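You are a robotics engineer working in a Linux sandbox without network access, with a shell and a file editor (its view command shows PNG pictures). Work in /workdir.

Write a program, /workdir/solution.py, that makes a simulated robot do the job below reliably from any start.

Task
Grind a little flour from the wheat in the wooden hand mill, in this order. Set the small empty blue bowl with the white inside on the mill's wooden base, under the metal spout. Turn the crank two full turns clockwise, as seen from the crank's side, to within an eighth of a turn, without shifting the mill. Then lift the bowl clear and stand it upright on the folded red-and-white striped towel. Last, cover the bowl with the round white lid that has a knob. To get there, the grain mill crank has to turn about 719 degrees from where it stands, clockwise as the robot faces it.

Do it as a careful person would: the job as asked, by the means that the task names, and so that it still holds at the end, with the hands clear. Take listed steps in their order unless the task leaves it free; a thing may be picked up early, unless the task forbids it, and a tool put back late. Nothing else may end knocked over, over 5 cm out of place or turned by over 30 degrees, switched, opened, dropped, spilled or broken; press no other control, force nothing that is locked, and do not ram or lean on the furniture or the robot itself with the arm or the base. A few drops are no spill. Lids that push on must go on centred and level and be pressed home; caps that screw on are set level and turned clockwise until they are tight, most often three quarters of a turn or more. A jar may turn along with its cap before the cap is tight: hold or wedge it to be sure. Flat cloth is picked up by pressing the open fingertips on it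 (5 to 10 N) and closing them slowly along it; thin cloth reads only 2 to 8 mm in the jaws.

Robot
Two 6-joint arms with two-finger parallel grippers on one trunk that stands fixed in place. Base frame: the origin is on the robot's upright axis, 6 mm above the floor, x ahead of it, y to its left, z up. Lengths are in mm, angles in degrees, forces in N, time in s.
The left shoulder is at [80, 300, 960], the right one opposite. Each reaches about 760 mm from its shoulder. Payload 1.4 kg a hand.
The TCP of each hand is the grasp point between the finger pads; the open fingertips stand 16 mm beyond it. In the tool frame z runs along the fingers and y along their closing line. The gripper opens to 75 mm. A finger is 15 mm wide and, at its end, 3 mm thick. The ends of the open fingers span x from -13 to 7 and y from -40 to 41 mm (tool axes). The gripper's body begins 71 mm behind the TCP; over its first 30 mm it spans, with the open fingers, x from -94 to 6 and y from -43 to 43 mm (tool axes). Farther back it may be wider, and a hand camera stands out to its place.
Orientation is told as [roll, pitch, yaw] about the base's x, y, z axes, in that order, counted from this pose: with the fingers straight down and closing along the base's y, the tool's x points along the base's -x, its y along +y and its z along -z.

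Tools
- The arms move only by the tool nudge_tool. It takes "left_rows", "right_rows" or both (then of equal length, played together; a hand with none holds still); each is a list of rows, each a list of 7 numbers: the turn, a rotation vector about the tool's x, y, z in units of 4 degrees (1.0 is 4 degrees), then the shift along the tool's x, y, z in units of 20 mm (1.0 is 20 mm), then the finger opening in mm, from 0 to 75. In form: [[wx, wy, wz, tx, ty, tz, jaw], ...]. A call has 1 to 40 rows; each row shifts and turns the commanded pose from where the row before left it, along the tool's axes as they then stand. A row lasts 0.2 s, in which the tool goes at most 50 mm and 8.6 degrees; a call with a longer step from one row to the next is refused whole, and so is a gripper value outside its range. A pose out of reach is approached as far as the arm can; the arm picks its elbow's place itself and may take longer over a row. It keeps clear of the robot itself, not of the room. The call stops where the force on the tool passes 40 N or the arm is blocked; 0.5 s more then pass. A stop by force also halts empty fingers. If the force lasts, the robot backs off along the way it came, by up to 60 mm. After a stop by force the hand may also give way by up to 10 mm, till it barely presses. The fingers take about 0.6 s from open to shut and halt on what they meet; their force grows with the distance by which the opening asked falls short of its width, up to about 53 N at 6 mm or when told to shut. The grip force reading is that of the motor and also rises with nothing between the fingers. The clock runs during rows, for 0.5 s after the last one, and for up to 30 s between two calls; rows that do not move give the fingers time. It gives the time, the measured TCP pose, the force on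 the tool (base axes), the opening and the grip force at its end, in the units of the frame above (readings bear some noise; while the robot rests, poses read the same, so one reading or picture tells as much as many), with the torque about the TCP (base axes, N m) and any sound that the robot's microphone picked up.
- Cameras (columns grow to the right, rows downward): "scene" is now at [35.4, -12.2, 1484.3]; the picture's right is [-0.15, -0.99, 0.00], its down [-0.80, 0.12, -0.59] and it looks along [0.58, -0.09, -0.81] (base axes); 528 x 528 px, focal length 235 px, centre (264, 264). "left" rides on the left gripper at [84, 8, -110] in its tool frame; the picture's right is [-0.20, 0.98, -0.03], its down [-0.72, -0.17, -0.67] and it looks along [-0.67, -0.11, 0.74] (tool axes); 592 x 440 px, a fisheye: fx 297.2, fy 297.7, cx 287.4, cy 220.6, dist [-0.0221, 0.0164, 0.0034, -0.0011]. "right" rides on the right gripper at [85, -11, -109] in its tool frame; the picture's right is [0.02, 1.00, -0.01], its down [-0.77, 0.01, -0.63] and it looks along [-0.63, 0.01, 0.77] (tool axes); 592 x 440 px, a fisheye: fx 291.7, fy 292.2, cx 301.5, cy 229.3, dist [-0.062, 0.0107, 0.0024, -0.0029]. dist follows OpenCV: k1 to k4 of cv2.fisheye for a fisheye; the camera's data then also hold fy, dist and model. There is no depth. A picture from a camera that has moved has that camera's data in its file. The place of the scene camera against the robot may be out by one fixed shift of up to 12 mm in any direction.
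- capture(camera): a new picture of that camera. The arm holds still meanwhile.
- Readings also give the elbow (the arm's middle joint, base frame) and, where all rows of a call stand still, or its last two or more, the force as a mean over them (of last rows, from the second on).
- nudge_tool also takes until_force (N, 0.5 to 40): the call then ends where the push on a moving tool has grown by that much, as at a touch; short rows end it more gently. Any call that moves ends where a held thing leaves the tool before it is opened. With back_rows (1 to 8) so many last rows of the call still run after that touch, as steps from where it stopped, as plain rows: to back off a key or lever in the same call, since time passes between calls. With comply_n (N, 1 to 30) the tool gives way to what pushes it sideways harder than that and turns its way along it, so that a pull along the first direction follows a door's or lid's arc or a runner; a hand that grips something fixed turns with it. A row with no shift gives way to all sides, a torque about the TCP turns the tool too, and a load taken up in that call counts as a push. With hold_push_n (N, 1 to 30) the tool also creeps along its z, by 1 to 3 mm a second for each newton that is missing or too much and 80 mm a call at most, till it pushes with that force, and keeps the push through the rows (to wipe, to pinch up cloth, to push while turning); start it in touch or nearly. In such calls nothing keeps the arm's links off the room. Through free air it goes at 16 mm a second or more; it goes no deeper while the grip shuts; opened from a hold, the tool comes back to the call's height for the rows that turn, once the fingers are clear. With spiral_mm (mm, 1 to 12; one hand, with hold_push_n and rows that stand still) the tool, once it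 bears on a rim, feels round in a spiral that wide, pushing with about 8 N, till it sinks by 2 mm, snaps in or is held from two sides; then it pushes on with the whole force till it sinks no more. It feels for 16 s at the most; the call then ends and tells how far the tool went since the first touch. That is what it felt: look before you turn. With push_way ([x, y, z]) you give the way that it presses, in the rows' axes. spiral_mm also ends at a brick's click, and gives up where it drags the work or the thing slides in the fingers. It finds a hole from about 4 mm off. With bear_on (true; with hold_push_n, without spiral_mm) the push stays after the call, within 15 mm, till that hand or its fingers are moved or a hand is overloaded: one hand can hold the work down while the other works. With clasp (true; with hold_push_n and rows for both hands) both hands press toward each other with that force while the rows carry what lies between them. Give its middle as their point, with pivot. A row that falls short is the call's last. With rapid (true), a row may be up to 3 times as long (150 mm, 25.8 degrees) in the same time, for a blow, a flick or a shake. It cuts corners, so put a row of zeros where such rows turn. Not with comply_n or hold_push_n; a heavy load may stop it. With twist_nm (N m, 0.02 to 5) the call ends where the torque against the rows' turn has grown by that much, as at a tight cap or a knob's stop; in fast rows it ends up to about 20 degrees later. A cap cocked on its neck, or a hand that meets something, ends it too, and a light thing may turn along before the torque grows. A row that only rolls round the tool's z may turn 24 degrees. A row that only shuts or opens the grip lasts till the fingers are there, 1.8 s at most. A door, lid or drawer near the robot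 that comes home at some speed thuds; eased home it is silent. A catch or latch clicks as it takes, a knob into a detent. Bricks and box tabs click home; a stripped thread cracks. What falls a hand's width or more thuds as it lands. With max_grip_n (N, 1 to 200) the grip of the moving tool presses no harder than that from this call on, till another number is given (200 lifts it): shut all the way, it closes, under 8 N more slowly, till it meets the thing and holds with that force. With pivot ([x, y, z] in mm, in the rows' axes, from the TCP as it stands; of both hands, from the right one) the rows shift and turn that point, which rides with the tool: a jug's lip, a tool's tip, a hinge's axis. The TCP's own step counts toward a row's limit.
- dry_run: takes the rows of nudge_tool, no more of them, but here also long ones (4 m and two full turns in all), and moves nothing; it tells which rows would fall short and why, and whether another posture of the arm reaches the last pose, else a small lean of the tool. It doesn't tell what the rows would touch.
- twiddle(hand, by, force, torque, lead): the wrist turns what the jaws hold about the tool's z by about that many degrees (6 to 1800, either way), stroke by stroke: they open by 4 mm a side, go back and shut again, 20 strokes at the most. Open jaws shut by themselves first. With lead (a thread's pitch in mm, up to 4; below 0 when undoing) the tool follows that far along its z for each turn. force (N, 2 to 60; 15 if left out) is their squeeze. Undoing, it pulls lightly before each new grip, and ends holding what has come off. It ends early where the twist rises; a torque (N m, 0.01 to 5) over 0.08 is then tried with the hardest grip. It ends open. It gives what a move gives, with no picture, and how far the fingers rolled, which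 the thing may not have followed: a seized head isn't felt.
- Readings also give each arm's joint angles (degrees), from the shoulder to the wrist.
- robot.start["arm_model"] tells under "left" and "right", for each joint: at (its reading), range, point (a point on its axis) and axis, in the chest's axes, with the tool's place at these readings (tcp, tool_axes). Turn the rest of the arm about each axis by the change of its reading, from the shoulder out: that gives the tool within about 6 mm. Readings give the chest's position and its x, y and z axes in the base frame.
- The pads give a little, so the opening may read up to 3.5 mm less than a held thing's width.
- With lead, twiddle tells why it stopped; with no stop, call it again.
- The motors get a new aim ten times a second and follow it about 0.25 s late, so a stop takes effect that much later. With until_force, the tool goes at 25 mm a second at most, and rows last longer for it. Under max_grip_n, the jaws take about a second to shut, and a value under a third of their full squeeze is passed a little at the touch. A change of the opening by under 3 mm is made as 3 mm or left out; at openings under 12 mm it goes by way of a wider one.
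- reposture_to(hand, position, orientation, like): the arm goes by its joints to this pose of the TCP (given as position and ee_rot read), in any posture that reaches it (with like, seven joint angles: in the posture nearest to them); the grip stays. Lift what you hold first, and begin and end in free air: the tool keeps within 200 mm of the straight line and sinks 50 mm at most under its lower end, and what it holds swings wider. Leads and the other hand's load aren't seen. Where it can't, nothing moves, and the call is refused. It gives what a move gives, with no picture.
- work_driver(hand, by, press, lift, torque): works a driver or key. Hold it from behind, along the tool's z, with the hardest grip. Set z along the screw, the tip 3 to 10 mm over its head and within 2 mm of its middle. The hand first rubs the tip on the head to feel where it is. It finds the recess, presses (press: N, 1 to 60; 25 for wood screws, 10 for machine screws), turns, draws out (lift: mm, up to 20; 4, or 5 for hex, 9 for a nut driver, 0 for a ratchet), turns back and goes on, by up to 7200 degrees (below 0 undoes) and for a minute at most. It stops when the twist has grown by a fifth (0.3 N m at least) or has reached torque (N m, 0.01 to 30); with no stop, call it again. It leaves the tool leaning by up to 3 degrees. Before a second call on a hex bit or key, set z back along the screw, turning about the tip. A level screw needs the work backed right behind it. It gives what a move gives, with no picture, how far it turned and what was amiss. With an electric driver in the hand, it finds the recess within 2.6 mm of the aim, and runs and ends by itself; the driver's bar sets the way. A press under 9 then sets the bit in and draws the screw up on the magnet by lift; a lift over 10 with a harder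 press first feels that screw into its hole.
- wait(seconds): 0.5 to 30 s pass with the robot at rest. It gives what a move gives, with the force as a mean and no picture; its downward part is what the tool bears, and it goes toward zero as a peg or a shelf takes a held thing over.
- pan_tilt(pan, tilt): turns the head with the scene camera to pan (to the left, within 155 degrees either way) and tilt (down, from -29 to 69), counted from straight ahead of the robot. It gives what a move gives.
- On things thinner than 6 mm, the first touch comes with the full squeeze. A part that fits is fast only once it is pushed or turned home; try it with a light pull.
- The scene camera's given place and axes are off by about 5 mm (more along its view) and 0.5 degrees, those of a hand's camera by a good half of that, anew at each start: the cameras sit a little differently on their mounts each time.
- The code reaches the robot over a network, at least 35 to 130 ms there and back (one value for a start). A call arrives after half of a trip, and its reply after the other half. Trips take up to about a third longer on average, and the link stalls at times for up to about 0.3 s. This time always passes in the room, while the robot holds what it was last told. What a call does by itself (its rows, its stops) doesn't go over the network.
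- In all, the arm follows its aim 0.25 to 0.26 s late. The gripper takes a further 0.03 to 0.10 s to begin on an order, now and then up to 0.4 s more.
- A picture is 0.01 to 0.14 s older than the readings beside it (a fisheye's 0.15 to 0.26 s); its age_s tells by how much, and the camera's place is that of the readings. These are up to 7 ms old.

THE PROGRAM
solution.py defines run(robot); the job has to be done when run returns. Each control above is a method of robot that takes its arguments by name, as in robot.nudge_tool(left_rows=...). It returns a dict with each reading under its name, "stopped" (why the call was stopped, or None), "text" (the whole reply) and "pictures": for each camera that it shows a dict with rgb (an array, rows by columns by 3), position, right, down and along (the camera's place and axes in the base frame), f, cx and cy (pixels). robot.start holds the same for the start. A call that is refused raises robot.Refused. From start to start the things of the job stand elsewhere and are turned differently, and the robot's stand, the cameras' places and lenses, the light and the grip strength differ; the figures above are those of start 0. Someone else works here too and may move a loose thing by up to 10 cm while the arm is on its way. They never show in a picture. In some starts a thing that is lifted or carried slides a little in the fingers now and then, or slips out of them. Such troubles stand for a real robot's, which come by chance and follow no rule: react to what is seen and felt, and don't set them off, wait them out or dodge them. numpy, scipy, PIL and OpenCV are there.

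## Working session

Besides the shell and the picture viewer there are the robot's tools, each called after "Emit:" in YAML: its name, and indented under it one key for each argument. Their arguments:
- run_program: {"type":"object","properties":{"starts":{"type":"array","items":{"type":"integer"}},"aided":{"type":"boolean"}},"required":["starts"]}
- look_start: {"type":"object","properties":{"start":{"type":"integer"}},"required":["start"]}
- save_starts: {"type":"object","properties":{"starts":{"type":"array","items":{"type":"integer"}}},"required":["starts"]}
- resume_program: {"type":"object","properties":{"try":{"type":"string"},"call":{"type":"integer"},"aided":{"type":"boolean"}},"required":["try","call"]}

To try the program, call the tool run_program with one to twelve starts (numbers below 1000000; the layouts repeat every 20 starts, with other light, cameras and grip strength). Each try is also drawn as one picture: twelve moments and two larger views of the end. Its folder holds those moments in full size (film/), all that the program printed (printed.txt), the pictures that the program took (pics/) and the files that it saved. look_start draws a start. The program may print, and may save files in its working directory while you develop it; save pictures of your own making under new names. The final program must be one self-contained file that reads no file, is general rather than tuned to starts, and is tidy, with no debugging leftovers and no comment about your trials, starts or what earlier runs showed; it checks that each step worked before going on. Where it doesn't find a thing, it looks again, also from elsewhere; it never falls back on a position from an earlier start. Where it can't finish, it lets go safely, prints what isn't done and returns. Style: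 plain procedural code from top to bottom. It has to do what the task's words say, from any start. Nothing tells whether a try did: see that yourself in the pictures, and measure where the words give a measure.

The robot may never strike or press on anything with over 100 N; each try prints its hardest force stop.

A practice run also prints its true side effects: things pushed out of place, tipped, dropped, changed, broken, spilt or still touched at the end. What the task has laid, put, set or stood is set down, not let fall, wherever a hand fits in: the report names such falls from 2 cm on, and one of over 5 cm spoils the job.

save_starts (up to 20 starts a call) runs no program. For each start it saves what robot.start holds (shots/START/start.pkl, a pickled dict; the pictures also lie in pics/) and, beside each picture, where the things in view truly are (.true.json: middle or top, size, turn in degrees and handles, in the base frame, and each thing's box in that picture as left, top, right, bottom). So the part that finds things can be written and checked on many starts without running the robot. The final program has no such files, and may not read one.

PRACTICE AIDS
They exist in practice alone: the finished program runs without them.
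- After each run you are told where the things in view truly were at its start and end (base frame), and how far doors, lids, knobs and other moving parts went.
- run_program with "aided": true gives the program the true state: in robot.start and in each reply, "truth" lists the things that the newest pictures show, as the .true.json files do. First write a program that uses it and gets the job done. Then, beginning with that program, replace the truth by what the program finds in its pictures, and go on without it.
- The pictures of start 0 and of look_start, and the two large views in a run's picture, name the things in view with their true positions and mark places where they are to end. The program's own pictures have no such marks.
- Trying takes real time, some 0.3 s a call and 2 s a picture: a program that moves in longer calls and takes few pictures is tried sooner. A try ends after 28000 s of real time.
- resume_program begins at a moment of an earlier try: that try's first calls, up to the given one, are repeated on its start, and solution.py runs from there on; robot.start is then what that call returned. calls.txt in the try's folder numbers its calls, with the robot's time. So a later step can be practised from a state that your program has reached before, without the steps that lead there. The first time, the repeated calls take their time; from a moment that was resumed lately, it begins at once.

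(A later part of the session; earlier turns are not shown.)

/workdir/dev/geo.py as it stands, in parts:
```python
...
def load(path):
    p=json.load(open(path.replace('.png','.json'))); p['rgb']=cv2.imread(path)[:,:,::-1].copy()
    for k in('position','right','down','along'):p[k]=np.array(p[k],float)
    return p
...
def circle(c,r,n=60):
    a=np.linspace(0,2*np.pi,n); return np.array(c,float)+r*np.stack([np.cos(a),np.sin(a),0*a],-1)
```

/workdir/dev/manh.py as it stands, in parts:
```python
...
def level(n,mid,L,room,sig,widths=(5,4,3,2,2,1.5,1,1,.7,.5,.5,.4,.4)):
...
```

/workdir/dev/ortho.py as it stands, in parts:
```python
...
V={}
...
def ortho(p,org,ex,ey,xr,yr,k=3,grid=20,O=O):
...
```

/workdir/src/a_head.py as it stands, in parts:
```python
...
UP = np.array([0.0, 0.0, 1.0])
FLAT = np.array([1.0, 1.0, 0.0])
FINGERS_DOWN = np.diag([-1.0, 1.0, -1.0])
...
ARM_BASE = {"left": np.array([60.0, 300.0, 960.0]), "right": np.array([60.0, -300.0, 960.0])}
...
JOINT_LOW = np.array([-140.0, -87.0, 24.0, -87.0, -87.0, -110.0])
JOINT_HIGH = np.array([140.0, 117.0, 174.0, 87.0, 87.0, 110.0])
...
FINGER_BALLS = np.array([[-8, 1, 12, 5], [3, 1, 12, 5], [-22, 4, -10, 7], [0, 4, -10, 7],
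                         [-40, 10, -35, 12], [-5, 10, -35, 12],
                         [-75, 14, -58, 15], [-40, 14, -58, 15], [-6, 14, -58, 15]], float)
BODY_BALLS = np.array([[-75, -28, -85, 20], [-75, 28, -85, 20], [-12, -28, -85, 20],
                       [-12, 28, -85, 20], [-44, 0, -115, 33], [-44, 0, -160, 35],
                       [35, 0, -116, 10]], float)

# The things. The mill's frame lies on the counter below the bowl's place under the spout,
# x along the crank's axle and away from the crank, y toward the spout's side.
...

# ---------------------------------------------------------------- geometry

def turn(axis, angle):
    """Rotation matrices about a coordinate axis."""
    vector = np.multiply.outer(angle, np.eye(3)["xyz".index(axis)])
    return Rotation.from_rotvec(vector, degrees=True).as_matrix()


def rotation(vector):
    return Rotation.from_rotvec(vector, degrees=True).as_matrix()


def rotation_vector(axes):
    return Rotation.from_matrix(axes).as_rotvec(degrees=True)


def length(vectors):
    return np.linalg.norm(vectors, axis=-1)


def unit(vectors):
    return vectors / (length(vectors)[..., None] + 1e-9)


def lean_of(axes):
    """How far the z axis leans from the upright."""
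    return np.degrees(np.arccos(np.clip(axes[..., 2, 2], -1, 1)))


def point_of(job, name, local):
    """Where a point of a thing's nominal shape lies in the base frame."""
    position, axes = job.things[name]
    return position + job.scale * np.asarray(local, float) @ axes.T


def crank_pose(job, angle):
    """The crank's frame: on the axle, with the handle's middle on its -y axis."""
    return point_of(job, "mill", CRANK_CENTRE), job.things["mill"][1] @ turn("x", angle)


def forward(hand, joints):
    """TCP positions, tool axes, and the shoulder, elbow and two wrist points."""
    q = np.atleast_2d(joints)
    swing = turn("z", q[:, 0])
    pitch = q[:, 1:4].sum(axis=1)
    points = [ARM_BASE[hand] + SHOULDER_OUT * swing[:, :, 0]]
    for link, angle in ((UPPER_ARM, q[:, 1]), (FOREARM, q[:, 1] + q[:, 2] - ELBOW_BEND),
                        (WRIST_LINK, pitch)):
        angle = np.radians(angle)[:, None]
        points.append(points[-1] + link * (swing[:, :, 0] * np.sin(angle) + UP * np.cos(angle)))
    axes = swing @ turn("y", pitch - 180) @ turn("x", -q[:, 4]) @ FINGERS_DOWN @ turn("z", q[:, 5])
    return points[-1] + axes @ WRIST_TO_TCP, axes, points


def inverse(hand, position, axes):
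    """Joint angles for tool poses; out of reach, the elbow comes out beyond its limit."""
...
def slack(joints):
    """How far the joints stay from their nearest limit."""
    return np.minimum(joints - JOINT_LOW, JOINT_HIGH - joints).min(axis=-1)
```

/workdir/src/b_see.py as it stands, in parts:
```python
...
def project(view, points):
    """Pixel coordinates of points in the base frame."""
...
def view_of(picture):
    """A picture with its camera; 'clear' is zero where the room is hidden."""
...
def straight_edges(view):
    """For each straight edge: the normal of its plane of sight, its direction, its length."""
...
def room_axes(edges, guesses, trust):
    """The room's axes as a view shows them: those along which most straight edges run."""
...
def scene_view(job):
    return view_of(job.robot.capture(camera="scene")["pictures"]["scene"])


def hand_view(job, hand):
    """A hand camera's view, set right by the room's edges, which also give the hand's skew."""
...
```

View /workdir/dev/t.png

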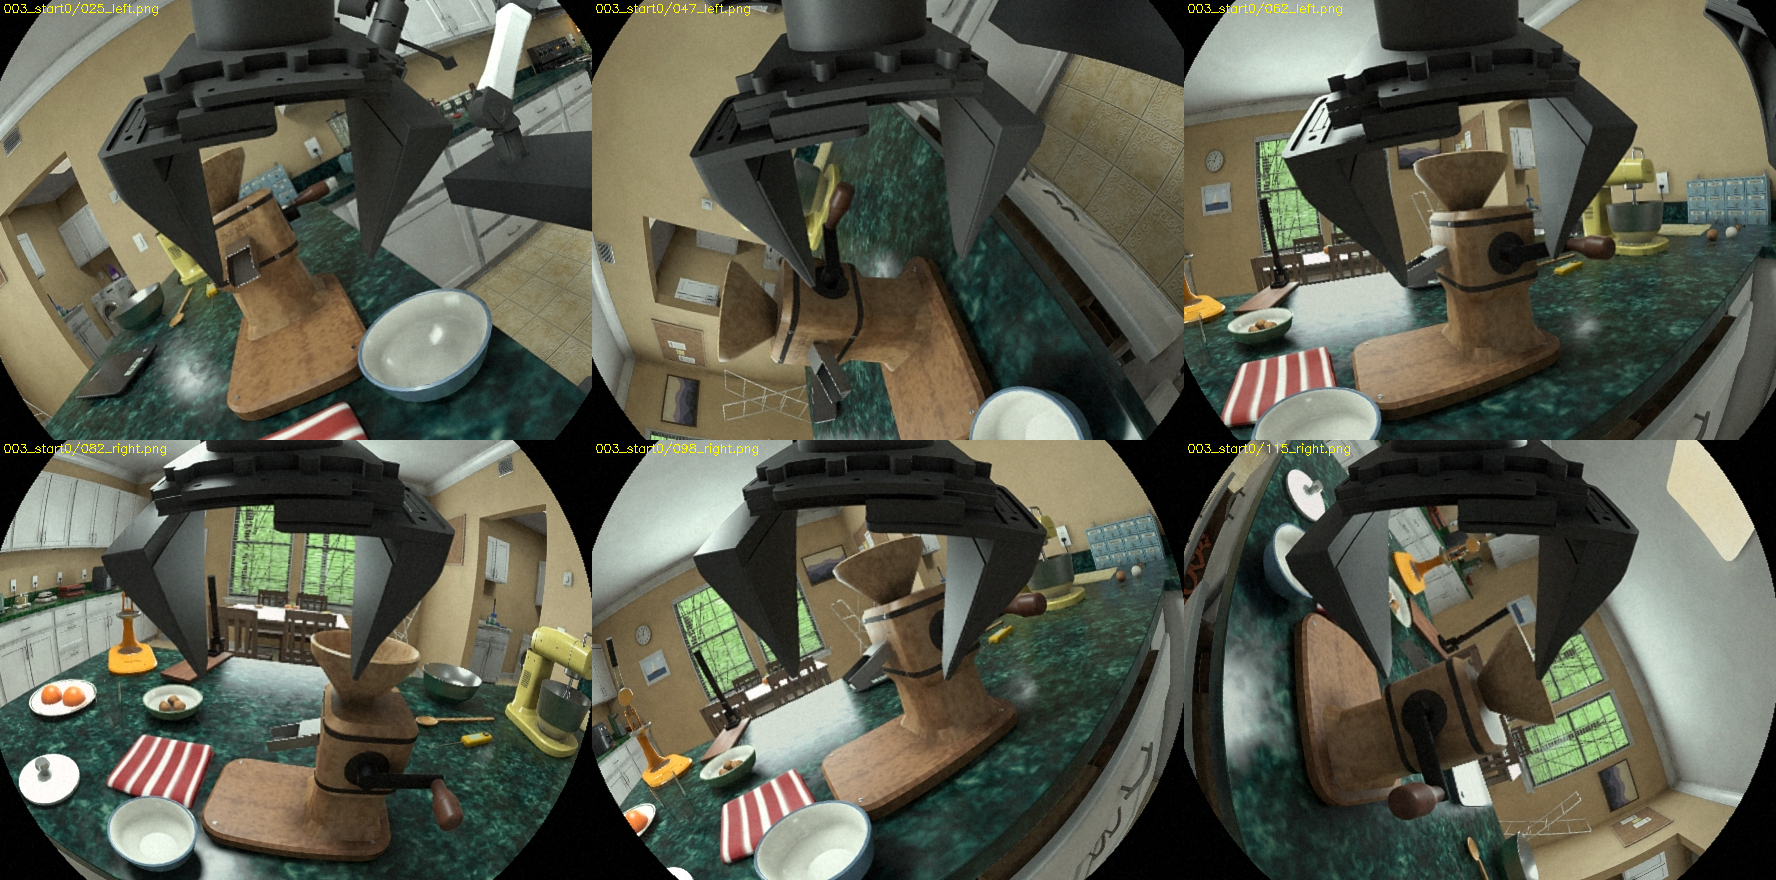

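```bash
cd /workdir && cp -r src src_old && python - <<'E'
s=open('src/a_head.py').read()
a=s.index("# The things. The mill's frame"); b=s.index("# ---------------------------------------------------------------- geometry")
s=s[:a]+'''# The things, as convex parts: (colour, origin, axes, core, profile). A part's section is the
# rectangle 'core' grown by a radius, and the profile lists (height, radius) along its z axis.
# The mill's frame lies on the counter below the spout, x along the axle and away from the crank.
# The crank's frame lies on the axle, with the handle's middle on its -y axis.
STANDING = np.eye(3)
LYING = np.array([[0.0, 0.0, -1.0], [0.0, 1.0, 0.0], [1.0, 0.0, 0.0]])
PARTS = {
    "mill": [("wood", (0, -60, 0), STANDING, (42, 82), [(0, 48), (17, 48), (22, 45)]),
             ("wood", (0, -120, 0), STANDING, (36, 26), [(22, 19), (113.3, 19)]),
             ("black", (0, -120, 0), STANDING, (42.4, 31.2), [(113.3, 19), (120.1, 19)]),
             ("wood", (0, -120, 0), STANDING, (42.4, 31.2), [(120.1, 19), (183, 19)]),
             ("black", (0, -120, 0), STANDING, (42.4, 31.2), [(183, 19), (189.8, 19)]),
             ("wood", (0, -120, 0), STANDING, (42.4, 31.2), [(189.8, 19), (200, 17)]),
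             ("wood", (0, -105, 0), STANDING, (0, 0), [(200, 21), (262, 59.2)]),
             ("black", (0, -120, 149), LYING, (0, 0), [(61.4, 23.8), (64, 23.8)]),
             (None, (0, -42, 0), STANDING, (18, 30), [(120, 1), (155, 1)])],
    "crank": [("black", (0, -37.5, 0), LYING, (0, 37.5), [(-47, 8), (-39, 8)]),
              ("handle", (0, -75, 0), LYING, (0, 0),
               [(-37, 8), (-14, 14), (4, 15), (18, 14), (28, 8)])],
    "towel": [("red", (0, 0, 0), STANDING, (70, 79), [(0, 2), (14, 2)])],
    "bowl": [("blue", (0, 0, 0), STANDING, (0, 0),
              [(0, 31), (10, 40), (20, 48), (30, 53), (40, 56), (49.5, 57.6)]),
             ("white", (0, 0, 0), STANDING, (0, 0), [(49.5, 54.2)])],
    "lid": [("white", (0, 0, 0), STANDING, (0, 0), [(0, 67), (10, 67), (16, 20)]),
            ("steel", (0, 0, 0), STANDING, (0, 0), [(16, 8), (33, 15.5), (44, 13)])],
}
COUNTER_HEIGHT, FLOOR = 916.0, -6.0
CRANK_CENTRE, CRANK_RADIUS = (-122.0, -120.0, 149.0), 75.0
TOP = {"mill": 24.5, "towel": 14.0, "bowl": 50.0}


'''+s[b:]
a=s.index("def crank_pose"); b=s.index("def forward")
s=s[:a]+'''def set_crank(job, angle):
    """Notes the crank's angle, counted clockwise from where it points away from the spout."""
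    job.crank = angle
    job.things["crank"] = (point_of(job, "mill", CRANK_CENTRE),
                           job.things["mill"][1] @ turn("x", angle))


def crank_angle(job, handle):
    """The angle, nearest to the noted one, at which the crank points toward a handle position."""
    centre, axes = job.things["crank"]
    _, y, z = (handle - centre) @ axes
    return job.crank + np.degrees(np.arctan2(-z, -y))


def distance_to(job, names, points):
    """How far points lie outside the named things; negative within one."""
    least = np.full(points.shape[:-1], np.inf)
    for name in names:
        position, axes = job.things[name]
        nominal = (points - position) @ axes / job.scale
        for _, origin, part_axes, core, profile in PARTS[name]:
            x, y, z = np.moveaxis((nominal - origin) @ part_axes, -1, 0)
            x, y = np.abs(x) - core[0], np.abs(y) - core[1]
            heights, radii = np.transpose(profile)
            side = corner_distance(x, y) - np.interp(z, heights, radii)
            end = np.maximum(heights[0] - z, z - heights[-1])
            least = np.minimum(least, corner_distance(side, end))
    return job.scale * least


def corner_distance(first, second):
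    """The signed distance from a square corner, given those from its two faces."""
    return (np.hypot(np.maximum(first, 0), np.maximum(second, 0))
            + np.minimum(np.maximum(first, second), 0))


'''+s[b:]
open('src/a_head.py','w').write(s)
E
cat > src/c_move.py <<'E'
# ---------------------------------------------------------------- keeping clear

def arm_balls(job, hand, joints, jaw):
    """Centres (posture, ball, xyz) and radii of balls that cover the arm, hand and load."""
    position, axes, (shoulder, elbow, wrist, hand_root) = forward(hand, joints)
    finger = FINGER_BALLS + [0, jaw / 2, 0, 0]
    balls = np.vstack([finger, finger * [1, -1, 1, 1], BODY_BALLS, [*job.lens[hand], 17]])
    motor = hand_root - 60 * (axes @ turn("z", -np.atleast_2d(joints)[:, 5]))[:, :, 0]
    links = [(shoulder + 2 * elbow) / 3, elbow, (2 * elbow + wrist) / 3, (elbow + 2 * wrist) / 3,
             wrist, motor]
    if jaw == 0:
        balls = np.vstack([balls, job.load])
    on_hand = position[:, None] + balls[:, :3] @ (axes @ job.skew[hand]).transpose(0, 2, 1)
    centres = np.concatenate([on_hand, np.stack(links, axis=1)], axis=1)
    return centres, np.append(balls[:, 3], [42.0] * len(links))


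def clearance(job, hand, joints, jaw, leave_out=None):
    """The least gap between the arm and the counter or the things on it, for each posture."""
    centres, radii = arm_balls(job, hand, joints, jaw)
    gap = distance_to(job, [name for name in job.things if name != leave_out], centres)
    return (np.minimum(gap, centres[..., 2] - job.counter) - radii).min(axis=1)


def awkwardness(job, hand, positions, axes, jaw, leave_out):
    """A cost for each tool pose; 1000 or more where it is out of reach or in collision."""
    joints = inverse(hand, positions, axes)
    room = slack(joints)
    gap = clearance(job, hand, joints, jaw, leave_out)
    return (1000.0 * ((room < 0) | (gap < 0)) + 0.02 * np.maximum(25 - room, 0) ** 2
            + 0.08 * np.maximum(14 - gap, 0) ** 2 + (joints[:, 4:] ** 2).sum(axis=1) / 1500)


# ---------------------------------------------------------------- moving

def tool_pose(job, hand):
    """The pose of a hand as its motors read it."""
    axes = Rotation.from_euler("xyz", job.reply[hand + "_ee_rot"], degrees=True).as_matrix()
    return np.array(job.reply[hand + "_position"], float), axes @ FINGERS_DOWN


def play(job, hand, positions, axes, **options):
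    """Sends a hand through poses, one to a row. False if the robot stopped on the way."""
    start, start_axes = tool_pose(job, hand)
    positions, axes = np.vstack([start, positions]), np.concatenate([[start_axes], axes])
    turns = rotation_vector(axes[:-1].transpose(0, 2, 1) @ axes[1:])
    shifts = np.einsum("nji,nj->ni", axes[:-1], np.diff(positions, axis=0))
    rows = np.column_stack([turns / 4, shifts / 20, np.full(len(turns), job.jaw[hand])]).tolist()
    for first in range(0, len(rows), 40):
        job.reply = job.robot.nudge_tool(**{hand + "_rows": rows[first:first + 40]}, **options)
        if job.reply["stopped"]:
            print("The", hand, "arm stopped:", job.reply["stopped"])
            return False
    return True


def glide(job, hand, position, axes=None, step=12.0):
    """Moves a hand along a straight line, by at most step in a row."""
    start, start_axes = tool_pose(job, hand)
    swing = np.zeros(3) if axes is None else rotation_vector(start_axes.T @ axes)
    count = int(max(length(position - start) / step, length(swing) / 6)) + 1
    part = np.arange(1, count + 1)[:, None] / count
    return play(job, hand, start + part * (position - start), start_axes @ rotation(part * swing))


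def shift(job, hand, way, step=12.0):
    return glide(job, hand, tool_pose(job, hand)[0] + way, step=step)


def trim(job, hand, position):
    """Makes up for the way by which friction leaves the hand short of a position."""
    for _ in range(2):
        short = position - tool_pose(job, hand)[0]
        if 1.5 < length(short) < 15 and not shift(job, hand, short):
            return False
    return length(position - tool_pose(job, hand)[0]) < 15


def set_jaw(job, hand, opening, force=200):
    """Opens or shuts the fingers where the hand stands."""
    job.jaw[hand] = opening
    position, axes = tool_pose(job, hand)
    play(job, hand, [position] * 3, [axes] * 3, max_grip_n=force)


def joint_path(hand, corners):
    """Postures, one to a row, along straight lines in joint space."""
    path = []
    for start, end in zip(corners[:-1], corners[1:]):
        positions, axes, _ = forward(hand, np.linspace(start, end, 9))
        way = 8 * length(np.diff(positions, axis=0)).max()
        swing = 8 * length(rotation_vector(axes[:-1].transpose(0, 2, 1) @ axes[1:])).max()
        count = int(max(way / 22, swing / 6, np.abs(end - start).max() / 6)) + 1
        path.append(np.linspace(start, end, count + 1)[1:])
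    return np.vstack(path)


def travel(job, hand, position, axes):
    """Takes a hand to a pose by a way that keeps clear, and keeps its load level."""
    here, here_axes = tool_pose(job, hand)
    start, end = inverse(hand, [here, position], [here_axes, axes])
    loaded = job.jaw[hand] == 0
    margin = 15 if loaded else 45
    at_ends = np.minimum(clearance(job, hand, [start, end], job.jaw[hand]) - 2, margin)
    ways = []
    for attempt in range(150):
        corners = [start, end]
        if attempt:
            parts = np.array([[job.random.uniform(0, 0.5)], [job.random.uniform(0.5, 1)]])
            via, via_axes, _ = forward(hand, start + parts * (end - start))
            inward = unit((ARM_BASE[hand] - via) * FLAT)
            lift, draw, side = job.random.uniform(0, 15 + attempt, (3, 2, 1))
            via += lift * UP + draw * inward + (side - side.mean()) * np.cross(UP, inward)
            corners[1:1] = list(np.clip(inverse(hand, via, via_axes), JOINT_LOW, JOINT_HIGH))
        path = joint_path(hand, corners)
        positions, path_axes, _ = forward(hand, path)
        from_ends = length(positions[:, None] - [here, position])
        needed = np.minimum((at_ends + 0.15 * from_ends).min(axis=1), margin)
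        lack = max((needed - clearance(job, hand, path, job.jaw[hand])).max(), 0)
        if loaded:
            lean = lean_of(path_axes @ here_axes.T)
            lack += max(lean.max() - lean[-1] - 8, 0)
        ways.append((len(path) + 4 * lack, positions, path_axes))
        if lack == 0:
            break
    return play(job, hand, *min(ways, key=lambda way: way[0])[1:])


def raise_hands(job):
    """Lifts both hands from beside the counter to above its height, close to the robot."""
    for hand, base in ARM_BASE.items():
        outward = unit((tool_pose(job, hand)[0] - base) * FLAT)
        glide(job, hand, base + 215 * outward + 75 * UP, step=25)


def park(job, hand, sights, rank=0):
    """Folds an arm up where it hides least of the given points from the scene camera."""
    postures = np.array([[swing, *fold, 0, 0] for swing in range(-45, 46, 15)
                         for fold in ((-45, 120, 60), (-60, 135, 25), (-68, 150, 0))], float)
    centres, radii = arm_balls(job, hand, postures, 75)
    offsets = centres - job.eye
    angles = np.arccos(np.clip(unit(offsets) @ unit(np.asarray(sights) - job.eye).T, -1, 1))
    free = np.degrees(angles.min(axis=2) - radii / length(offsets)).min(axis=1)
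    inward = -np.sign(ARM_BASE[hand][1]) * postures[:, 0]
    merit = (np.minimum(free, 16) - 0.03 * np.abs(inward + 15)
             - np.maximum(50 - clearance(job, hand, postures, 75), 0))
    posture = postures[np.argsort(-merit)[rank]]
    if np.abs(posture - inverse(hand, *tool_pose(job, hand))[0]).max() > 5:
        positions, axes, _ = forward(hand, posture)
        travel(job, hand, positions[0], axes[0])


E
cat > src/b2_find.py <<'E'
# ---------------------------------------------------------------- finding things

def outline(job, name, eye, spacing):
    """Points on the outlines of a thing's parts as seen from the eye, their inward
    directions and the colours that lie inside."""
    around = turn("z", np.arange(5, 360, 10))[:, :, 0]
    found = []
    for colour, origin, axes, core, profile in PARTS[name]:
        if colour is None:
            continue
        rings = [around * radius + np.sign(around) * [*core, 0] + height * UP
                 for height, radius in profile]
        points = point_of(job, name, origin + np.vstack(rings) @ axes.T)
        sight = points.mean(axis=0) - eye
        seen = (points - eye) @ np.linalg.svd([sight])[2].T
        hull = cv2.convexHull((seen[:, 1:] / seen[:, :1]).astype(np.float32), returnPoints=False)
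        corners = points[np.append(hull, hull[0])]
        way = length(sight) * np.append(0, length(np.diff(unit(corners - eye), axis=0)).cumsum())
        steps = np.linspace(0, way[-1], 2 * int(way[-1] / spacing + 4) + 1)
        line = np.column_stack([np.interp(steps, way, column) for column in corners.T])
        inward = unit(np.cross(line[2::2] - eye, line[:-2:2] - eye))
        found.append((line[1::2], inward * np.sign(inward @ sight)[:, None],
                      np.full(len(inward), list(COLOURS).index(colour))))
    return [np.concatenate(column) for column in zip(*found)]


def in_sight(job, eye, points):
    """Which points no known thing hides from the eye."""
    between = points + np.linspace(0.04, 1, 60)[:, None, None] ** 2 * (eye - points)
    return distance_to(job, job.things, between).min(axis=0) > -0.5


COLOURS = dict(wood=0, black=0, handle=0, red=0, blue=0, white=0, steel=0)
E
cat > dev/over3.py <<'E'
import sys; sys.path.insert(0,'dev')
import ortho
exec(''.join(open(f'src/{f}.py').read() for f in('a_head','b_see','b2_find')))
T=ortho.T
job=SimpleNamespace(scale=ortho.s0,things={'mill':(ortho.O,ortho.F),'bowl':(np.array([455,-54,835.]),np.eye(3)),'lid':(np.array([484,170,835.]),np.eye(3)),'towel':(np.array([604,2,835.]),np.eye(3))})
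set_crank(job,.7); print(T['folded tea towel'])
out=[]
for n,c in eval(sys.argv[1]):
    v=view_of(ortho.V[n]); k=2
    im=cv2.resize((255*(v.rgb[:,:,::-1]/255.)**.7).astype(np.uint8),None,fx=k,fy=k,interpolation=cv2.INTER_CUBIC)
    for name in job.things:
        p,nn,col=outline(job,name,v.eye,5); ok=in_sight(job,v.eye,p)
        for u,cc in zip(project(v,p[ok]),col[ok]): cv2.circle(im,tuple((((u+.5)*k-.5)*8).astype(int).tolist()),7,[(0,255,255),(255,0,255),(0,255,0),(255,255,0),(0,0,255),(255,0,0),(0,0,255)][cc],-1,shift=3)
    cen=project(v,point_of(job,c,[0,-80,120] if c=='mill' else [0,0,20]))*k
    out.append(cv2.getRectSubPix(im,(600,560),tuple(np.round(cen)+.5))[::-1,::-1])
cv2.imwrite('dev/t.png',np.vstack([np.hstack(out[:3]),np.hstack(out[3:])]))
E
python dev/over3.py "[(25,'mill'),(62,'mill'),(82,'mill'),(11,'lid'),(78,'towel'),(115,'mill')]"
```

```text
{'name': 'folded tea towel', 'centre': [604.0, 2.0, 842.0], 'corners': [[526.0, 66.0, 845.0], [531.0, -68.0, 845.0], [681.0, -62.0, 845.0], [676.0, 71.0, 845.0]], 'top_z': 850.0, 'box': [212, 223, 256, 260]}
```

View /workdir/dev/t.png

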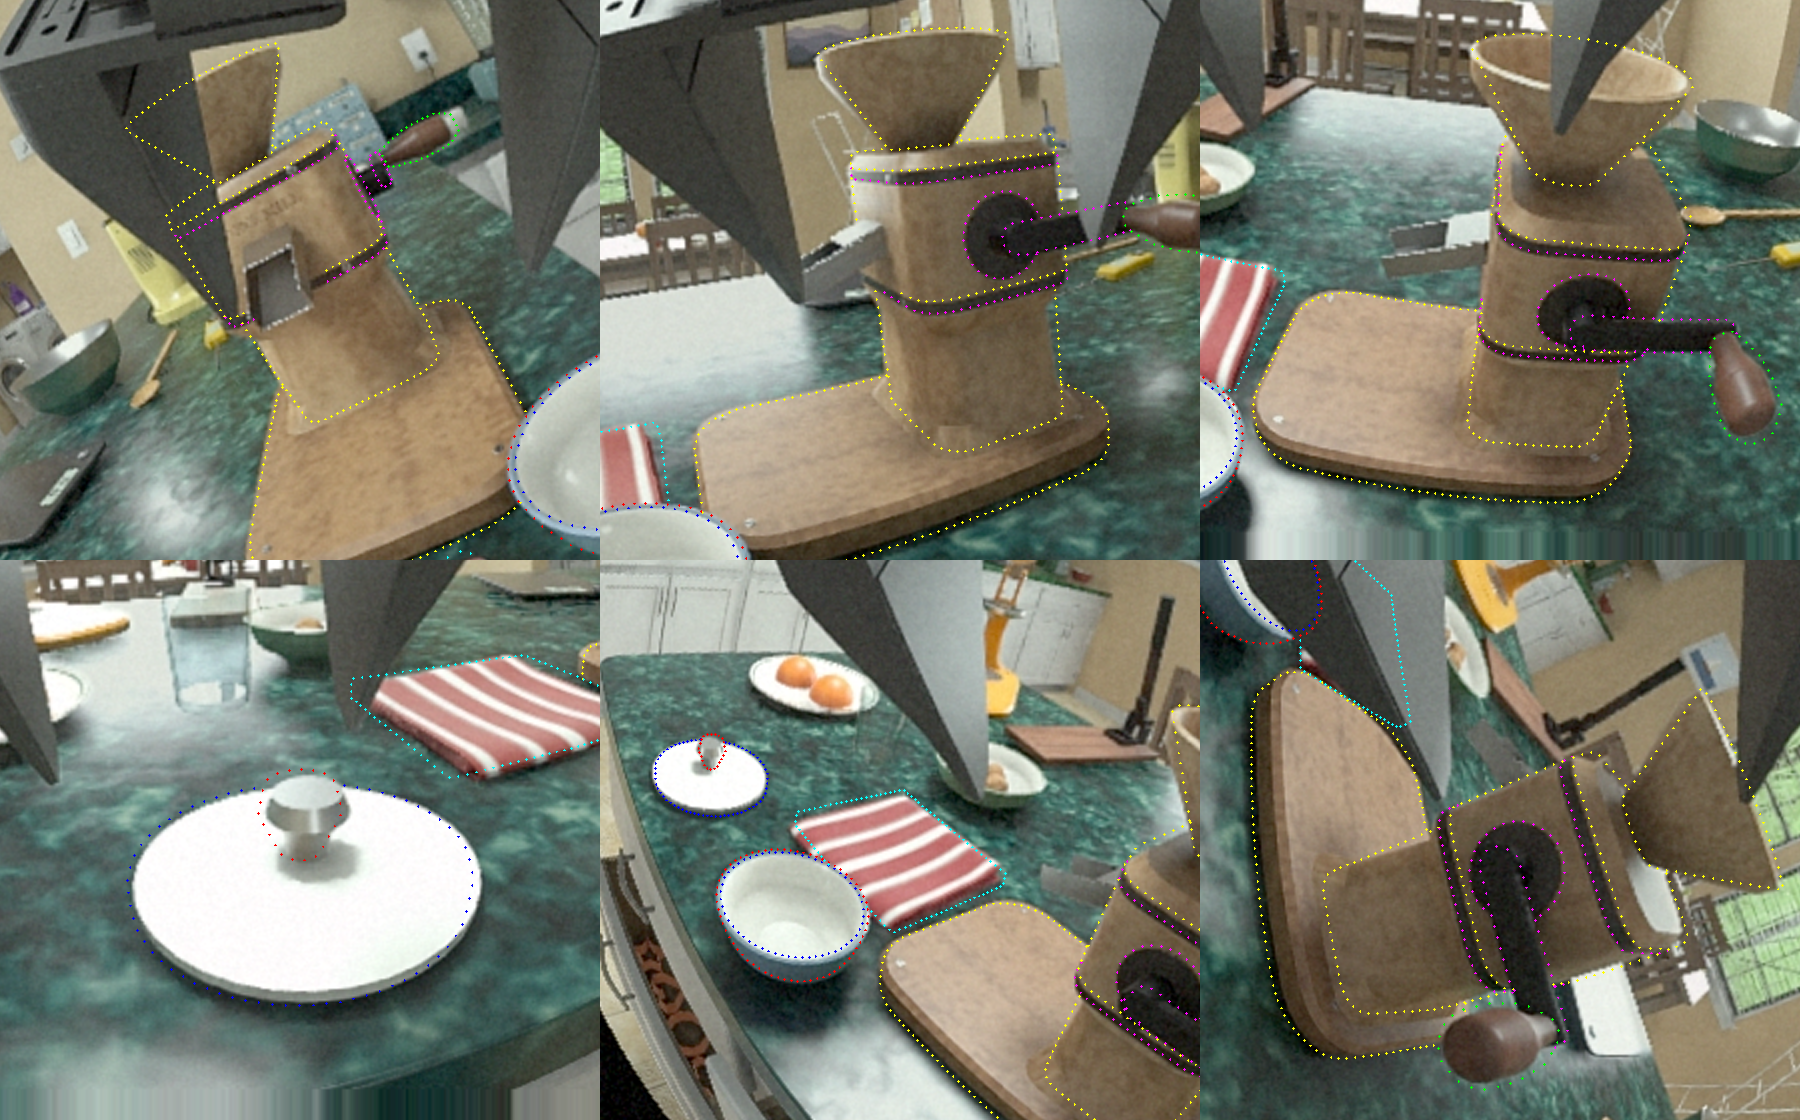

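```bash
cd /workdir && sed -i 's/STANDING, (70, 79), \[(0, 2), (14, 2)\]/STANDING, (79, 70), [(0, 2), (14, 2)]/' src/a_head.py && cat > src/d_steps.py <<'E'
# ---------------------------------------------------------------- picking up and setting down

OPENING = {"bowl": 42.0, "lid": 66.0, "crank": 64.0}
SQUEEZE = {"bowl": 35.0, "lid": 35.0, "crank": 12.0}
GRIP_WIDTH = {"bowl": (1.2, 12.0), "lid": (20.0, 40.0), "crank": (17.0, 37.0)}
LOOK_HEIGHT = 65.0
TIPS = (0, 3, 6, 9, 12, 15)


def holds(job, hand, name):
    low, high = GRIP_WIDTH[name]
    return job.jaw[hand] == 0 and low < job.reply[hand + "_width"] < high


def grasps(job, name):
    """Tool poses in a thing's own frame that hold it, each with a cost."""
    found = []
    for tilt in range(25, 74, 4):
        axes = turn("y", -tilt) @ FINGERS_DOWN
        cost = ((tilt - 38) / 15) ** 2
        if name == "lid":
            found.append((cost, (job.scale * 35 * UP - axes @ [-4, 0, 2], axes)))
            continue
        for side in (1, -1):
            wall = np.array([0, side * 53.0, TOP["bowl"]]) * job.scale - 10 * UP
            found.append((cost, (wall, turn("x", -side * 13) @ axes)))
    return found


def reach_for(job, hand, name, grasp, pose, hover=0, tips=(0,), near=None):
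    """The best (cost, tool pose) that has a round thing at a pose with the given grasp.

    The thing may be turned about its own axis, and tipped by tips where reach demands it.
    The tool must also be able to rise and to stand off by hover; near favours an orientation.
    """
    spin, tip = (grid.ravel() for grid in np.meshgrid(np.arange(0, 360, 4), tips))
    heading = np.degrees(np.arctan2(grasp[1][1, 2], grasp[1][0, 2]))
    frames = pose[1] @ turn("z", spin) @ turn("y", -tip) @ turn("z", -heading)
    positions = pose[0] + frames @ grasp[0]
    axes = frames @ grasp[1] @ job.skew[hand].T
    cost = np.full(len(spin), 3000.0)
    able = slack(inverse(hand, positions, axes)) > 0
    if able.any():
        cost[able] = 0.3 * tip[able] + 0.05 * tip[able] ** 2 + np.max(
            [awkwardness(job, hand, positions[able] + offset, axes[able], OPENING[name], name)
             for offset in (0, hover, LOOK_HEIGHT * UP)], axis=0)
    if near is not None:
        cost += 0.25 * length(rotation_vector(near.T @ axes))
    best = np.argmin(cost)
    return cost[best], (positions[best], axes[best])


def place_on(job, support):
    """The pose in which a load stands on a support, and the way from there to where it waits."""
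    spot, hover = {"mill": ([0, 0], [-10, 25, 22]), "towel": (job.towel_spot, [0, 0, 28]),
                   "bowl": ([0, 0], [0, 0, 30])}[support]
    position = point_of(job, support, [*spot, TOP[support]])
    return (position, STANDING), job.things[support][1] @ hover


def plan_transfer(job, name, place, hover):
    """The (cost, hand, grasp) that best suits both picking a thing up and setting it down."""
    plans = []
    for hand in ARM_BASE:
        for cost, grasp in grasps(job, name):
            cost += reach_for(job, hand, name, grasp, place, hover, TIPS)[0]
            if cost < 2000:
                cost += reach_for(job, hand, name, grasp, job.things[name])[0]
            plans.append((cost, hand, grasp))
    return min(plans, key=lambda plan: plan[0])


def choose_towel_spot(job):
    """The spot nearest to the towel's middle that both the bowl and the lid can be brought to."""
    middle, axes = job.things["towel"]
    ways = [unit((base - middle) * FLAT) @ axes for base in ARM_BASE.values()]
    spots = [np.zeros(2)] + [far * way[:2] for far in (14, 28) for way in [*ways, unit(sum(ways))]]
    costs = []
    for job.towel_spot in spots:
        place, hover = place_on(job, "towel")
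        rim = place[0] + job.scale * TOP["bowl"] * UP, place[1]
        costs.append(length(job.towel_spot) ** 2 / 100 + plan_transfer(job, "bowl", place, hover)[0]
                     + plan_transfer(job, "lid", rim, hover)[0])
        if costs[0] < 4:
            break
    job.towel_spot = spots[np.argmin(costs)]


def note_load(job, name, grasp):
    """Notes balls in the tool frame that cover the held thing."""
    around = turn("z", np.arange(0, 360, 30))[:, :, 0]
    profile = PARTS[name][0][-1]
    points = np.vstack([around * (radius - 5) + (height + 5) * UP for height, radius in profile[::2]])
    job.load = np.column_stack([(job.scale * points - grasp[0]) @ grasp[1], np.full(len(points), 5)])


def look_with_load(job, hand, name, grasp, support):
    """The grasp as it really is, by the held thing's pose in the view; None if it isn't there."""
    view = hand_view(job, hand)
    position, axes = tool_pose(job, hand)
    axes = axes @ job.skew[hand]
    frame = axes @ grasp[1].T
    job.things[name] = position - frame @ grasp[0], frame
    seen = look_at(job, view, support, held=name)
    origin, frame = job.things.pop(name)
    return ((position - origin) @ frame, frame.T @ axes) if seen else None


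def pick_up(job, hand, name, grasp):
    """Looks closely at a thing, grips it and lifts it a little."""
    job.jaw[hand] = OPENING[name]
    position, axes = reach_for(job, hand, name, grasp, job.things[name])[1]
    for _ in range(3):
        if not (travel(job, hand, position + LOOK_HEIGHT * UP, axes)
                and look_at(job, hand_view(job, hand), name)):
            return False
        cost, (position, axes) = reach_for(job, hand, name, grasp, job.things[name], near=axes)
        if cost >= 2000:
            return False
        if length(position + LOOK_HEIGHT * UP - tool_pose(job, hand)[0]) < 20:
            break
    if not (glide(job, hand, position + 35 * UP, axes) and glide(job, hand, position, axes, step=8)
            and trim(job, hand, position)):
        return False
    set_jaw(job, hand, 0, SQUEEZE[name])
    print("width", job.reply[hand+"_width"], (tool_pose(job, hand)[0]-position).round(1)) #DBG
    note_load(job, name, grasp)
    return holds(job, hand, name) and shift(job, hand, 22 * UP, step=6) and holds(job, hand, name)


def lower(job, hand, position, axes):
    """Lowers a load that should rest with the tool at about this pose, until it does rest."""
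    above = position + 16 * UP
    if not (glide(job, hand, above, axes, step=6) and trim(job, hand, above)):
        return False
    top, asked = tool_pose(job, hand)[0][2], 0
    for way in (16, 4, 4, 4, 4, 4, 4, 4):
        before = tool_pose(job, hand)[0][2]
        if not shift(job, hand, -way * UP, step=4):
            return True
        asked += way
        height = tool_pose(job, hand)[0][2]
        print(" lower", asked, (tool_pose(job, hand)[0]-position).round(1), job.reply[hand+'_wrist_force'][2]) #DBG
        if before - height < 1.8 and asked - (top - height) > 5:
            return shift(job, hand, (asked - (top - height) - 2) * UP)
    return False


def set_down(job, hand, name, grasp, support):
    """Carries the held thing over its support, looks at both, and lowers it until it rests."""
    place, hover = place_on(job, support)
    position, axes = reach_for(job, hand, name, grasp, place, hover, TIPS)[1]
    for _ in range(3):
        if not travel(job, hand, position + hover, axes):
            return False
        grasp = look_with_load(job, hand, name, grasp, support)
        if grasp is None:
            return False
        note_load(job, name, grasp)
        place, hover = place_on(job, support)
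        cost, (position, axes) = reach_for(job, hand, name, grasp, place, hover, TIPS, axes)
        if cost >= 2000:
            return False
        if length(position + hover - tool_pose(job, hand)[0]) < 12:
            break
    return lower(job, hand, position, axes)


def let_go(job, hand, name):
    set_jaw(job, hand, OPENING[name])
    shift(job, hand, LOOK_HEIGHT * UP)


def transfer(job, name, support):
    survey(job, [name, support])
    if support == "towel":
        choose_towel_spot(job)
    cost, hand, grasp = plan_transfer(job, name, *place_on(job, support))
    print(name, support, hand, round(cost,1), round(180-lean_of(grasp[1])), job.towel_spot.round()) #DBG
    done = pick_up(job, hand, name, grasp)
    if done:
        del job.things[name]
        done = set_down(job, hand, name, grasp, support)
        job.things[name] = place_on(job, support)[0]
    let_go(job, hand, name)
    if done: look_at(job, hand_view(job, hand), name) #DBG
    return done


def stroke_poses(job, hand, style, start, end):
    """Tool poses that hold the crank's handle and roll with it from one angle to another."""
    tilt, roll = style
    angles = np.linspace(start, end, int(abs(end - start) / 5) + 2)
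    frames = job.things["mill"][1] @ turn("x", angles)
    axes = frames @ turn("x", roll - (start + end) / 2) @ turn("y", -tilt) @ FINGERS_DOWN
    handles = job.things["crank"][0] - CRANK_RADIUS * job.scale * frames[:, :, 1]
    return handles - axes @ HANDLE_IN_HAND, axes @ job.skew[hand].T


HANDLE_IN_HAND = np.array([-8.0, 0.0, -2.0])


def plan_crank(job):
    plans = []
    back = -55 * job.things["mill"][1][:, 0]
    for hand in ARM_BASE:
        for style in [(tilt, roll) for tilt in range(45, 81, 5) for roll in range(-30, 31, 15)]:
            strokes = [stroke_poses(job, hand, style, job.crank + a, job.crank + a + 90) for a in range(0, 360, 90)]
            positions, axes = (np.concatenate(part) for part in zip(*strokes))
            cost = awkwardness(job, hand, np.vstack([positions, positions[[0,-1]]+back]), np.concatenate([axes,axes[[0,-1]]]), 60, "crank").max()
            plans.append((cost + ((style[0]-62)/10)**2, hand, style))
    return min(plans, key=lambda plan: plan[0])


def face_mill(job, hand):
    """Looks at the mill and its crank from a little above and in front of the axle."""
    spots = [point_of(job, "mill", [x, -150, 215]) for x in (-190, -160)]
    turns = [job.things["mill"][1] @ turn("z", side) @ turn("y", -tilt) @ FINGERS_DOWN for tilt in (40, 30, 50) for side in (0, 15, -15)]
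    positions, axes = (np.array(part) for part in zip(*[(spot, axes) for spot in spots for axes in turns]))
    best = np.argmin(awkwardness(job, hand, positions, axes, 75, None) + 0.3 * np.arange(len(axes)))
    job.jaw[hand] = 75
    return travel(job, hand, positions[best], axes[best]) and look_at(job, hand_view(job, hand), "crank")


def grind(job):
    survey(job, ["mill", "bowl"])
    cost, hand, style = plan_crank(job)
    print('crank',round(cost,1),hand,style)
    back = -55 * job.things["mill"][1][:, 0]
    face_mill(job, hand)
    goal = job.crank + 720
    job.jaw[hand] = OPENING["crank"]
    positions, axes = stroke_poses(job, hand, style, job.crank, job.crank + 90)
    travel(job, hand, positions[0] + back, axes[0])
    for end in goal - np.arange(630, -1, -90):
        positions, axes = stroke_poses(job, hand, style, job.crank, end)
        glide(job, hand, positions[0], axes[0])
        felt = job.crank
        look_at(job, hand_view(job, hand), "crank")
        positions, axes = stroke_poses(job, hand, style, job.crank, end)
        trim(job, hand, positions[0])
        set_jaw(job, hand, 0, 12); w = job.reply[hand+'_width']
        play(job, hand, positions[1:] + tool_pose(job, hand)[0] - positions[0], axes[1:] @ axes[0].T @ tool_pose(job, hand)[1])
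        print('stroke', round(felt), round(job.crank), w, job.reply[hand+'_width'], (tool_pose(job, hand)[0]-positions[-1]).round(1), job.reply[hand+'_wrist_force'], 'short' in job.reply['text'] and job.reply['text'][:200])
        position, axes = tool_pose(job, hand)
        set_crank(job, end)
        set_crank(job, crank_angle(job, position + axes @ HANDLE_IN_HAND))
        set_jaw(job, hand, OPENING["crank"], 12)
    shift(job, hand, back)
    face_mill(job, hand)


def survey(job, names):
    sights = [pose[0] for pose in job.things.values()] or job.sights
    for hand in sorted(ARM_BASE, key=lambda hand: -length(tool_pose(job, hand)[0] - ARM_BASE[hand])):
        park(job, hand, sights)
    find_all(job, scene_view(job))


def run(robot):
    job = SimpleNamespace(robot=robot, reply=robot.start, random=np.random.default_rng(0),
                          things={}, crank=0.0, towel_spot=np.zeros(2), scale=1.0, counter=900,
                          jaw={}, skew={}, lens={}, load=np.zeros((0, 4)))
    for hand in ARM_BASE:
        position, axes = tool_pose(job, hand)
        job.lens[hand] = (robot.start["pictures"][hand]["position"] - position) @ axes
        job.jaw[hand], job.skew[hand] = 75.0, np.eye(3)
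    view = view_of(robot.start["pictures"]["scene"])
    room = room_axes(straight_edges(view), turn("z", np.arange(90)), 1.0)
    job.room = turn("z", rotation_vector(room)[2])
    job.eye = view.eye
    pan = robot.start["head pan, tilt"][0]
    job.sights = view.eye * FLAT + 900 * UP + 650 * turn("z", pan + np.arange(-20, 31, 10))[:, :, 0]
    raise_hands(job)
    survey(job, [])
    for _ in range(3):
        if transfer(job, "bowl", "mill"): break
    grind(job)
    for _ in range(3):
        if transfer(job, "bowl", "towel"): break
    for _ in range(3):
        if transfer(job, "lid", "bowl"): break
    survey(job, [])
E
cat > dev/stub.py <<'E'

import pickle
NAMES={'bowl':'prep bowl','lid':'cereal dispenser lid','towel':'folded tea towel','mill':'grain mill'}
LOG=[]; TR={}
def true_pose(job,name):
    t=TR[NAMES[name]]; s=job.scale
    if name=='mill':
        F=turn('z',t['yaw']-180); return t['centre']-F@[0,-60,131]*s,F
    if name=='towel':
        c=np.array(t['corners']); d=c[2]-c[1] if length(c[2]-c[1])>length(c[1]-c[0]) else c[1]-c[0]
        return np.array([*t['centre'][:2],job.counter]),turn('z',np.degrees(np.arctan2(d[1],d[0])))
    return t['centre']-UP*t['size'][2]/2,np.eye(3)
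def keep(job,view,name,held):
    v=vars(view).copy(); v['clear']=v['clear'].astype(np.uint8)
    LOG.append(dict(view=v,name=name,held=held,things=dict(job.things),crank=job.crank,scale=job.scale,counter=job.counter,truth=dict(TR),reply={k:v for k,v in job.reply.items() if k not in('pictures','truth','text')},skew=dict(job.skew),lens=job.lens,jaw=dict(job.jaw)))
def find_all(job,view):
    job.scale=TR['grain mill']['size'][2]/262; job.counter=TR['grain mill']['foot_top_z'][0]
    for n in NAMES:
        if NAMES[n] in TR: job.things[n]=true_pose(job,n)
    set_crank(job,TR['grain mill crank']['now'])
    keep(job,view,'scene',None)
def look_at(job,view,name,held=None):
    keep(job,view,name,held)
    for n in [name,held]:
        if n in NAMES:
            p=true_pose(job,n); t=TR[NAMES[n]]
            print(' see',n,(p[0]-job.things[n][0]).round(1),t.get('tilt'))
            if n!=held: job.things[n]=p
    job.things['mill']=true_pose(job,'mill'); set_crank(job,TR['grain mill crank']['now'])
    return True
_run=run
def run(robot):
    class Spy:
        start=robot.start
        def __getattr__(s,k): return getattr(robot,k)
        def capture(s,**k):
            r=robot.capture(**k); TR.update({t['name']:t for t in r['truth']}); return r
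    import io,contextlib,traceback
    buf=io.StringIO()
    try:
        with contextlib.redirect_stdout(buf): _run(Spy())
    finally:
        pickle.dump(LOG,open('log.pkl','wb')); open('trace.txt','w').write(buf.getvalue())
E
cat src/a_head.py src/b_see.py src/c_move.py src/d_steps.py dev/stub.py > solution.py; python -c "import solution"
```

```text
(no output)
```

Emit:
run_program:
  starts: [1,3,12]
  aided: true

```text
start 1: the program crashed; ended at 13 s after 5 calls; force stops 0; side effects: none; picture: runs/008_start1/film.png
truly, at the start (base frame, mm): prep bowl middle [434.0, -500.0, 983.0], turned 32.0 degrees; grain mill crank middle [240.0, -675.0, 1111.0], turned to 0.6 degrees (shut 0.0, open 360.0); folded tea towel middle [610.0, -564.0, 965.0]; cereal dispenser lid middle [520.0, -384.0, 980.0], turned 44.0 degrees; baking tool drawer middle [666.0, -351.0, 779.0], slid to 0.0 (shut 0.0, open 420.0)
truly, at the end (base frame, mm): prep bowl middle [434.0, -500.0, 983.0], turned 32.0 degrees; grain mill's tray top [446.0, -664.0, 982.0], turned 124.0 degrees; grain mill crank middle [240.0, -675.0, 1111.0], turned to 0.6 degrees (shut 0.0, open 360.0); folded tea towel middle [610.0, -564.0, 965.0]; cereal dispenser lid middle [520.0, -384.0, 980.0], turned 44.0 degrees
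truly, parts that move: grain mill crank turns from 0 (shut) to 360 (open) degrees: 0.6 at the start, 0.6 to 0.6 on the way, 0.6 at the end; baking tool drawer slides from 0 (shut) to 420 (open) mm: 0 at the start, 0 to 0 on the way, 0 at the end
Traceback (most recent call last):
  File "solution.py", line 756, in run
    with contextlib.redirect_stdout(buf): _run(Spy())
                                          ~~~~^^^^^^^
  File "solution.py", line 707, in run
    survey(job, [])
    ~~~~~~^^^^^^^^^
  File "solution.py", line 689, in survey
    find_all(job, scene_view(job))
    ~~~~~~~~^^^^^^^^^^^^^^^^^^^^^^
  File "solution.py", line 732, in find_all
    job.scale=TR['grain mill']['size'][2]/262; job.counter=TR['grain mill']['foot_top_z'][0]
              ~~^^^^^^^^^^^^^^
KeyError: 'grain mill'

start 3: the program crashed; ended at 11 s after 5 calls; force stops 0; side effects: none; picture: runs/008_start3/film.png
truly, at the start (base frame, mm): prep bowl middle [587.0, -130.0, 881.0], turned 104.0 degrees; grain mill's tray top [692.0, -227.0, 880.0], turned -165.0 degrees; grain mill crank middle [643.0, -406.0, 997.0], turned to 0.6 degrees (shut 0.0, open 360.0); folded tea towel middle [735.0, -56.0, 864.0]; cereal dispenser lid middle [581.0, 1.0, 878.0], turned 93.0 degrees; spatula middle [599.0, 348.0, 683.0], turned 6.0 degrees; spatula middle [605.0, 287.0, 683.0], turned 6.0 degrees; pastry brush middle [599.0, 230.0, 684.0], turned 5.0 degrees; whisk middle [633.0, 176.0, 703.0], turned 5.0 degrees; grain mill middle [707.0, -281.0, 980.0], turned -165.0 degrees; baking tool drawer middle [639.0, 178.0, 697.0], slid to 35.4 (shut 0.0, open 379.0); orange half middle [756.0, 330.0, 881.0], turned 148.0 degrees; wooden spoon middle [642.0, 118.0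, 683.0], turned 6.0 degrees; side plate middle [786.0, 310.0, 866.0], turned 147.0 degrees; juice glass middle [770.0, 155.0, 903.0], turned 122.0 degrees; orange half middle [814.0, 292.0, 880.0], turned 147.0 degrees
truly, at the end (base frame, mm): prep bowl middle [587.0, -130.0, 881.0], turned 104.0 degrees; grain mill's tray top [692.0, -227.0, 880.0], turned -165.0 degrees; grain mill crank middle [643.0, -406.0, 997.0], turned to 0.6 degrees (shut 0.0, open 360.0); folded tea towel middle [735.0, -56.0, 864.0]; cereal dispenser lid middle [581.0, 1.0, 878.0], turned 93.0 degrees
truly, parts that move: grain mill crank turns from 0 (shut) to 360 (open) degrees: 0.6 at the start, 0.6 to 0.6 on the way, 0.6 at the end; baking tool drawer slides from 0 (shut) to 379 (open) mm: 35.4 at the start, 35.4 to 35.4 on the way, 35.4 at the end; rolling pin drawer slides from 0 (shut) to 379 (open) mm: 0 at the start, 0 to 0 on the way, 0 at the end
Traceback (most recent call last):
  File "solution.py", line 756, in run
    with contextlib.redirect_stdout(buf): _run(Spy())
                                          ~~~~^^^^^^^
  File "solution.py", line 707, in run
    survey(job, [])
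    ~~~~~~^^^^^^^^^
  File "solution.py", line 689, in survey
    find_all(job, scene_view(job))
    ~~~~~~~~^^^^^^^^^^^^^^^^^^^^^^
  File "solution.py", line 732, in find_all
    job.scale=TR['grain mill']['size'][2]/262; job.counter=TR['grain mill']['foot_top_z'][0]
              ~~^^^^^^^^^^^^^^
KeyError: 'grain mill'

start 12: the program ran to its end; ended at 348 s after 193 calls; force stops 0; side effects: folded towel was pushed out of place; picture: runs/008_start12/film.png
truly, at the start (base frame, mm): prep bowl middle [520.0, 65.0, 962.0], turned 97.0 degrees; grain mill's tray top [652.0, -65.0, 961.0], turned 156.0 degrees; grain mill crank middle [486.0, -182.0, 1089.0], turned to 0.6 degrees (shut 0.0, open 360.0); folded tea towel middle [702.0, 131.0, 944.0]; cereal dispenser lid middle [568.0, 310.0, 958.0], turned -93.0 degrees; rolling pin middle [479.0, -222.0, 764.0], turned -95.0 degrees; rolling pin drawer middle [587.0, -387.0, 759.0], slid to 70.5 (shut 0.0, open 415.0); baking tool drawer middle [715.0, 323.0, 760.0], slid to 0.0 (shut 0.0, open 415.0); grain mill middle [627.0, -121.0, 1071.0], turned 156.0 degrees; cutting board middle [633.0, -174.0, 747.0], turned -95.0 degrees; juice glass middle [791.0, 326.0, 983.0], turned 99.0 degrees
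truly, at the end (base frame, mm): prep bowl middle [769.0, 57.0, 972.0], turned 103.0 degrees; grain mill's tray top [653.0, -65.0, 961.0], turned 156.0 degrees; grain mill crank middle [486.0, -181.0, 1095.0], turned to 714.0 degrees (shut 0.0, open 360.0); folded tea towel middle [758.0, 69.0, 943.0]; cereal dispenser lid middle [761.0, 62.0, 1021.0], turned -108.0 degrees; rolling pin middle [479.0, -222.0, 764.0], turned -95.0 degrees; grain mill middle [627.0, -121.0, 1071.0], turned 156.0 degrees
truly, parts that move: grain mill crank turns from 0 (shut) to 360 (open) degrees: 0.6 at the start, 0.6 to 714 on the way, 714 at the end; rolling pin drawer slides from 0 (shut) to 415 (open) mm: 70.5 at the start, 70.5 to 70.5 on the way, 70.5 at the end; baking tool drawer slides from 0 (shut) to 415 (open) mm: 0 at the start, 0 to 0 on the way, 0 at the end
```

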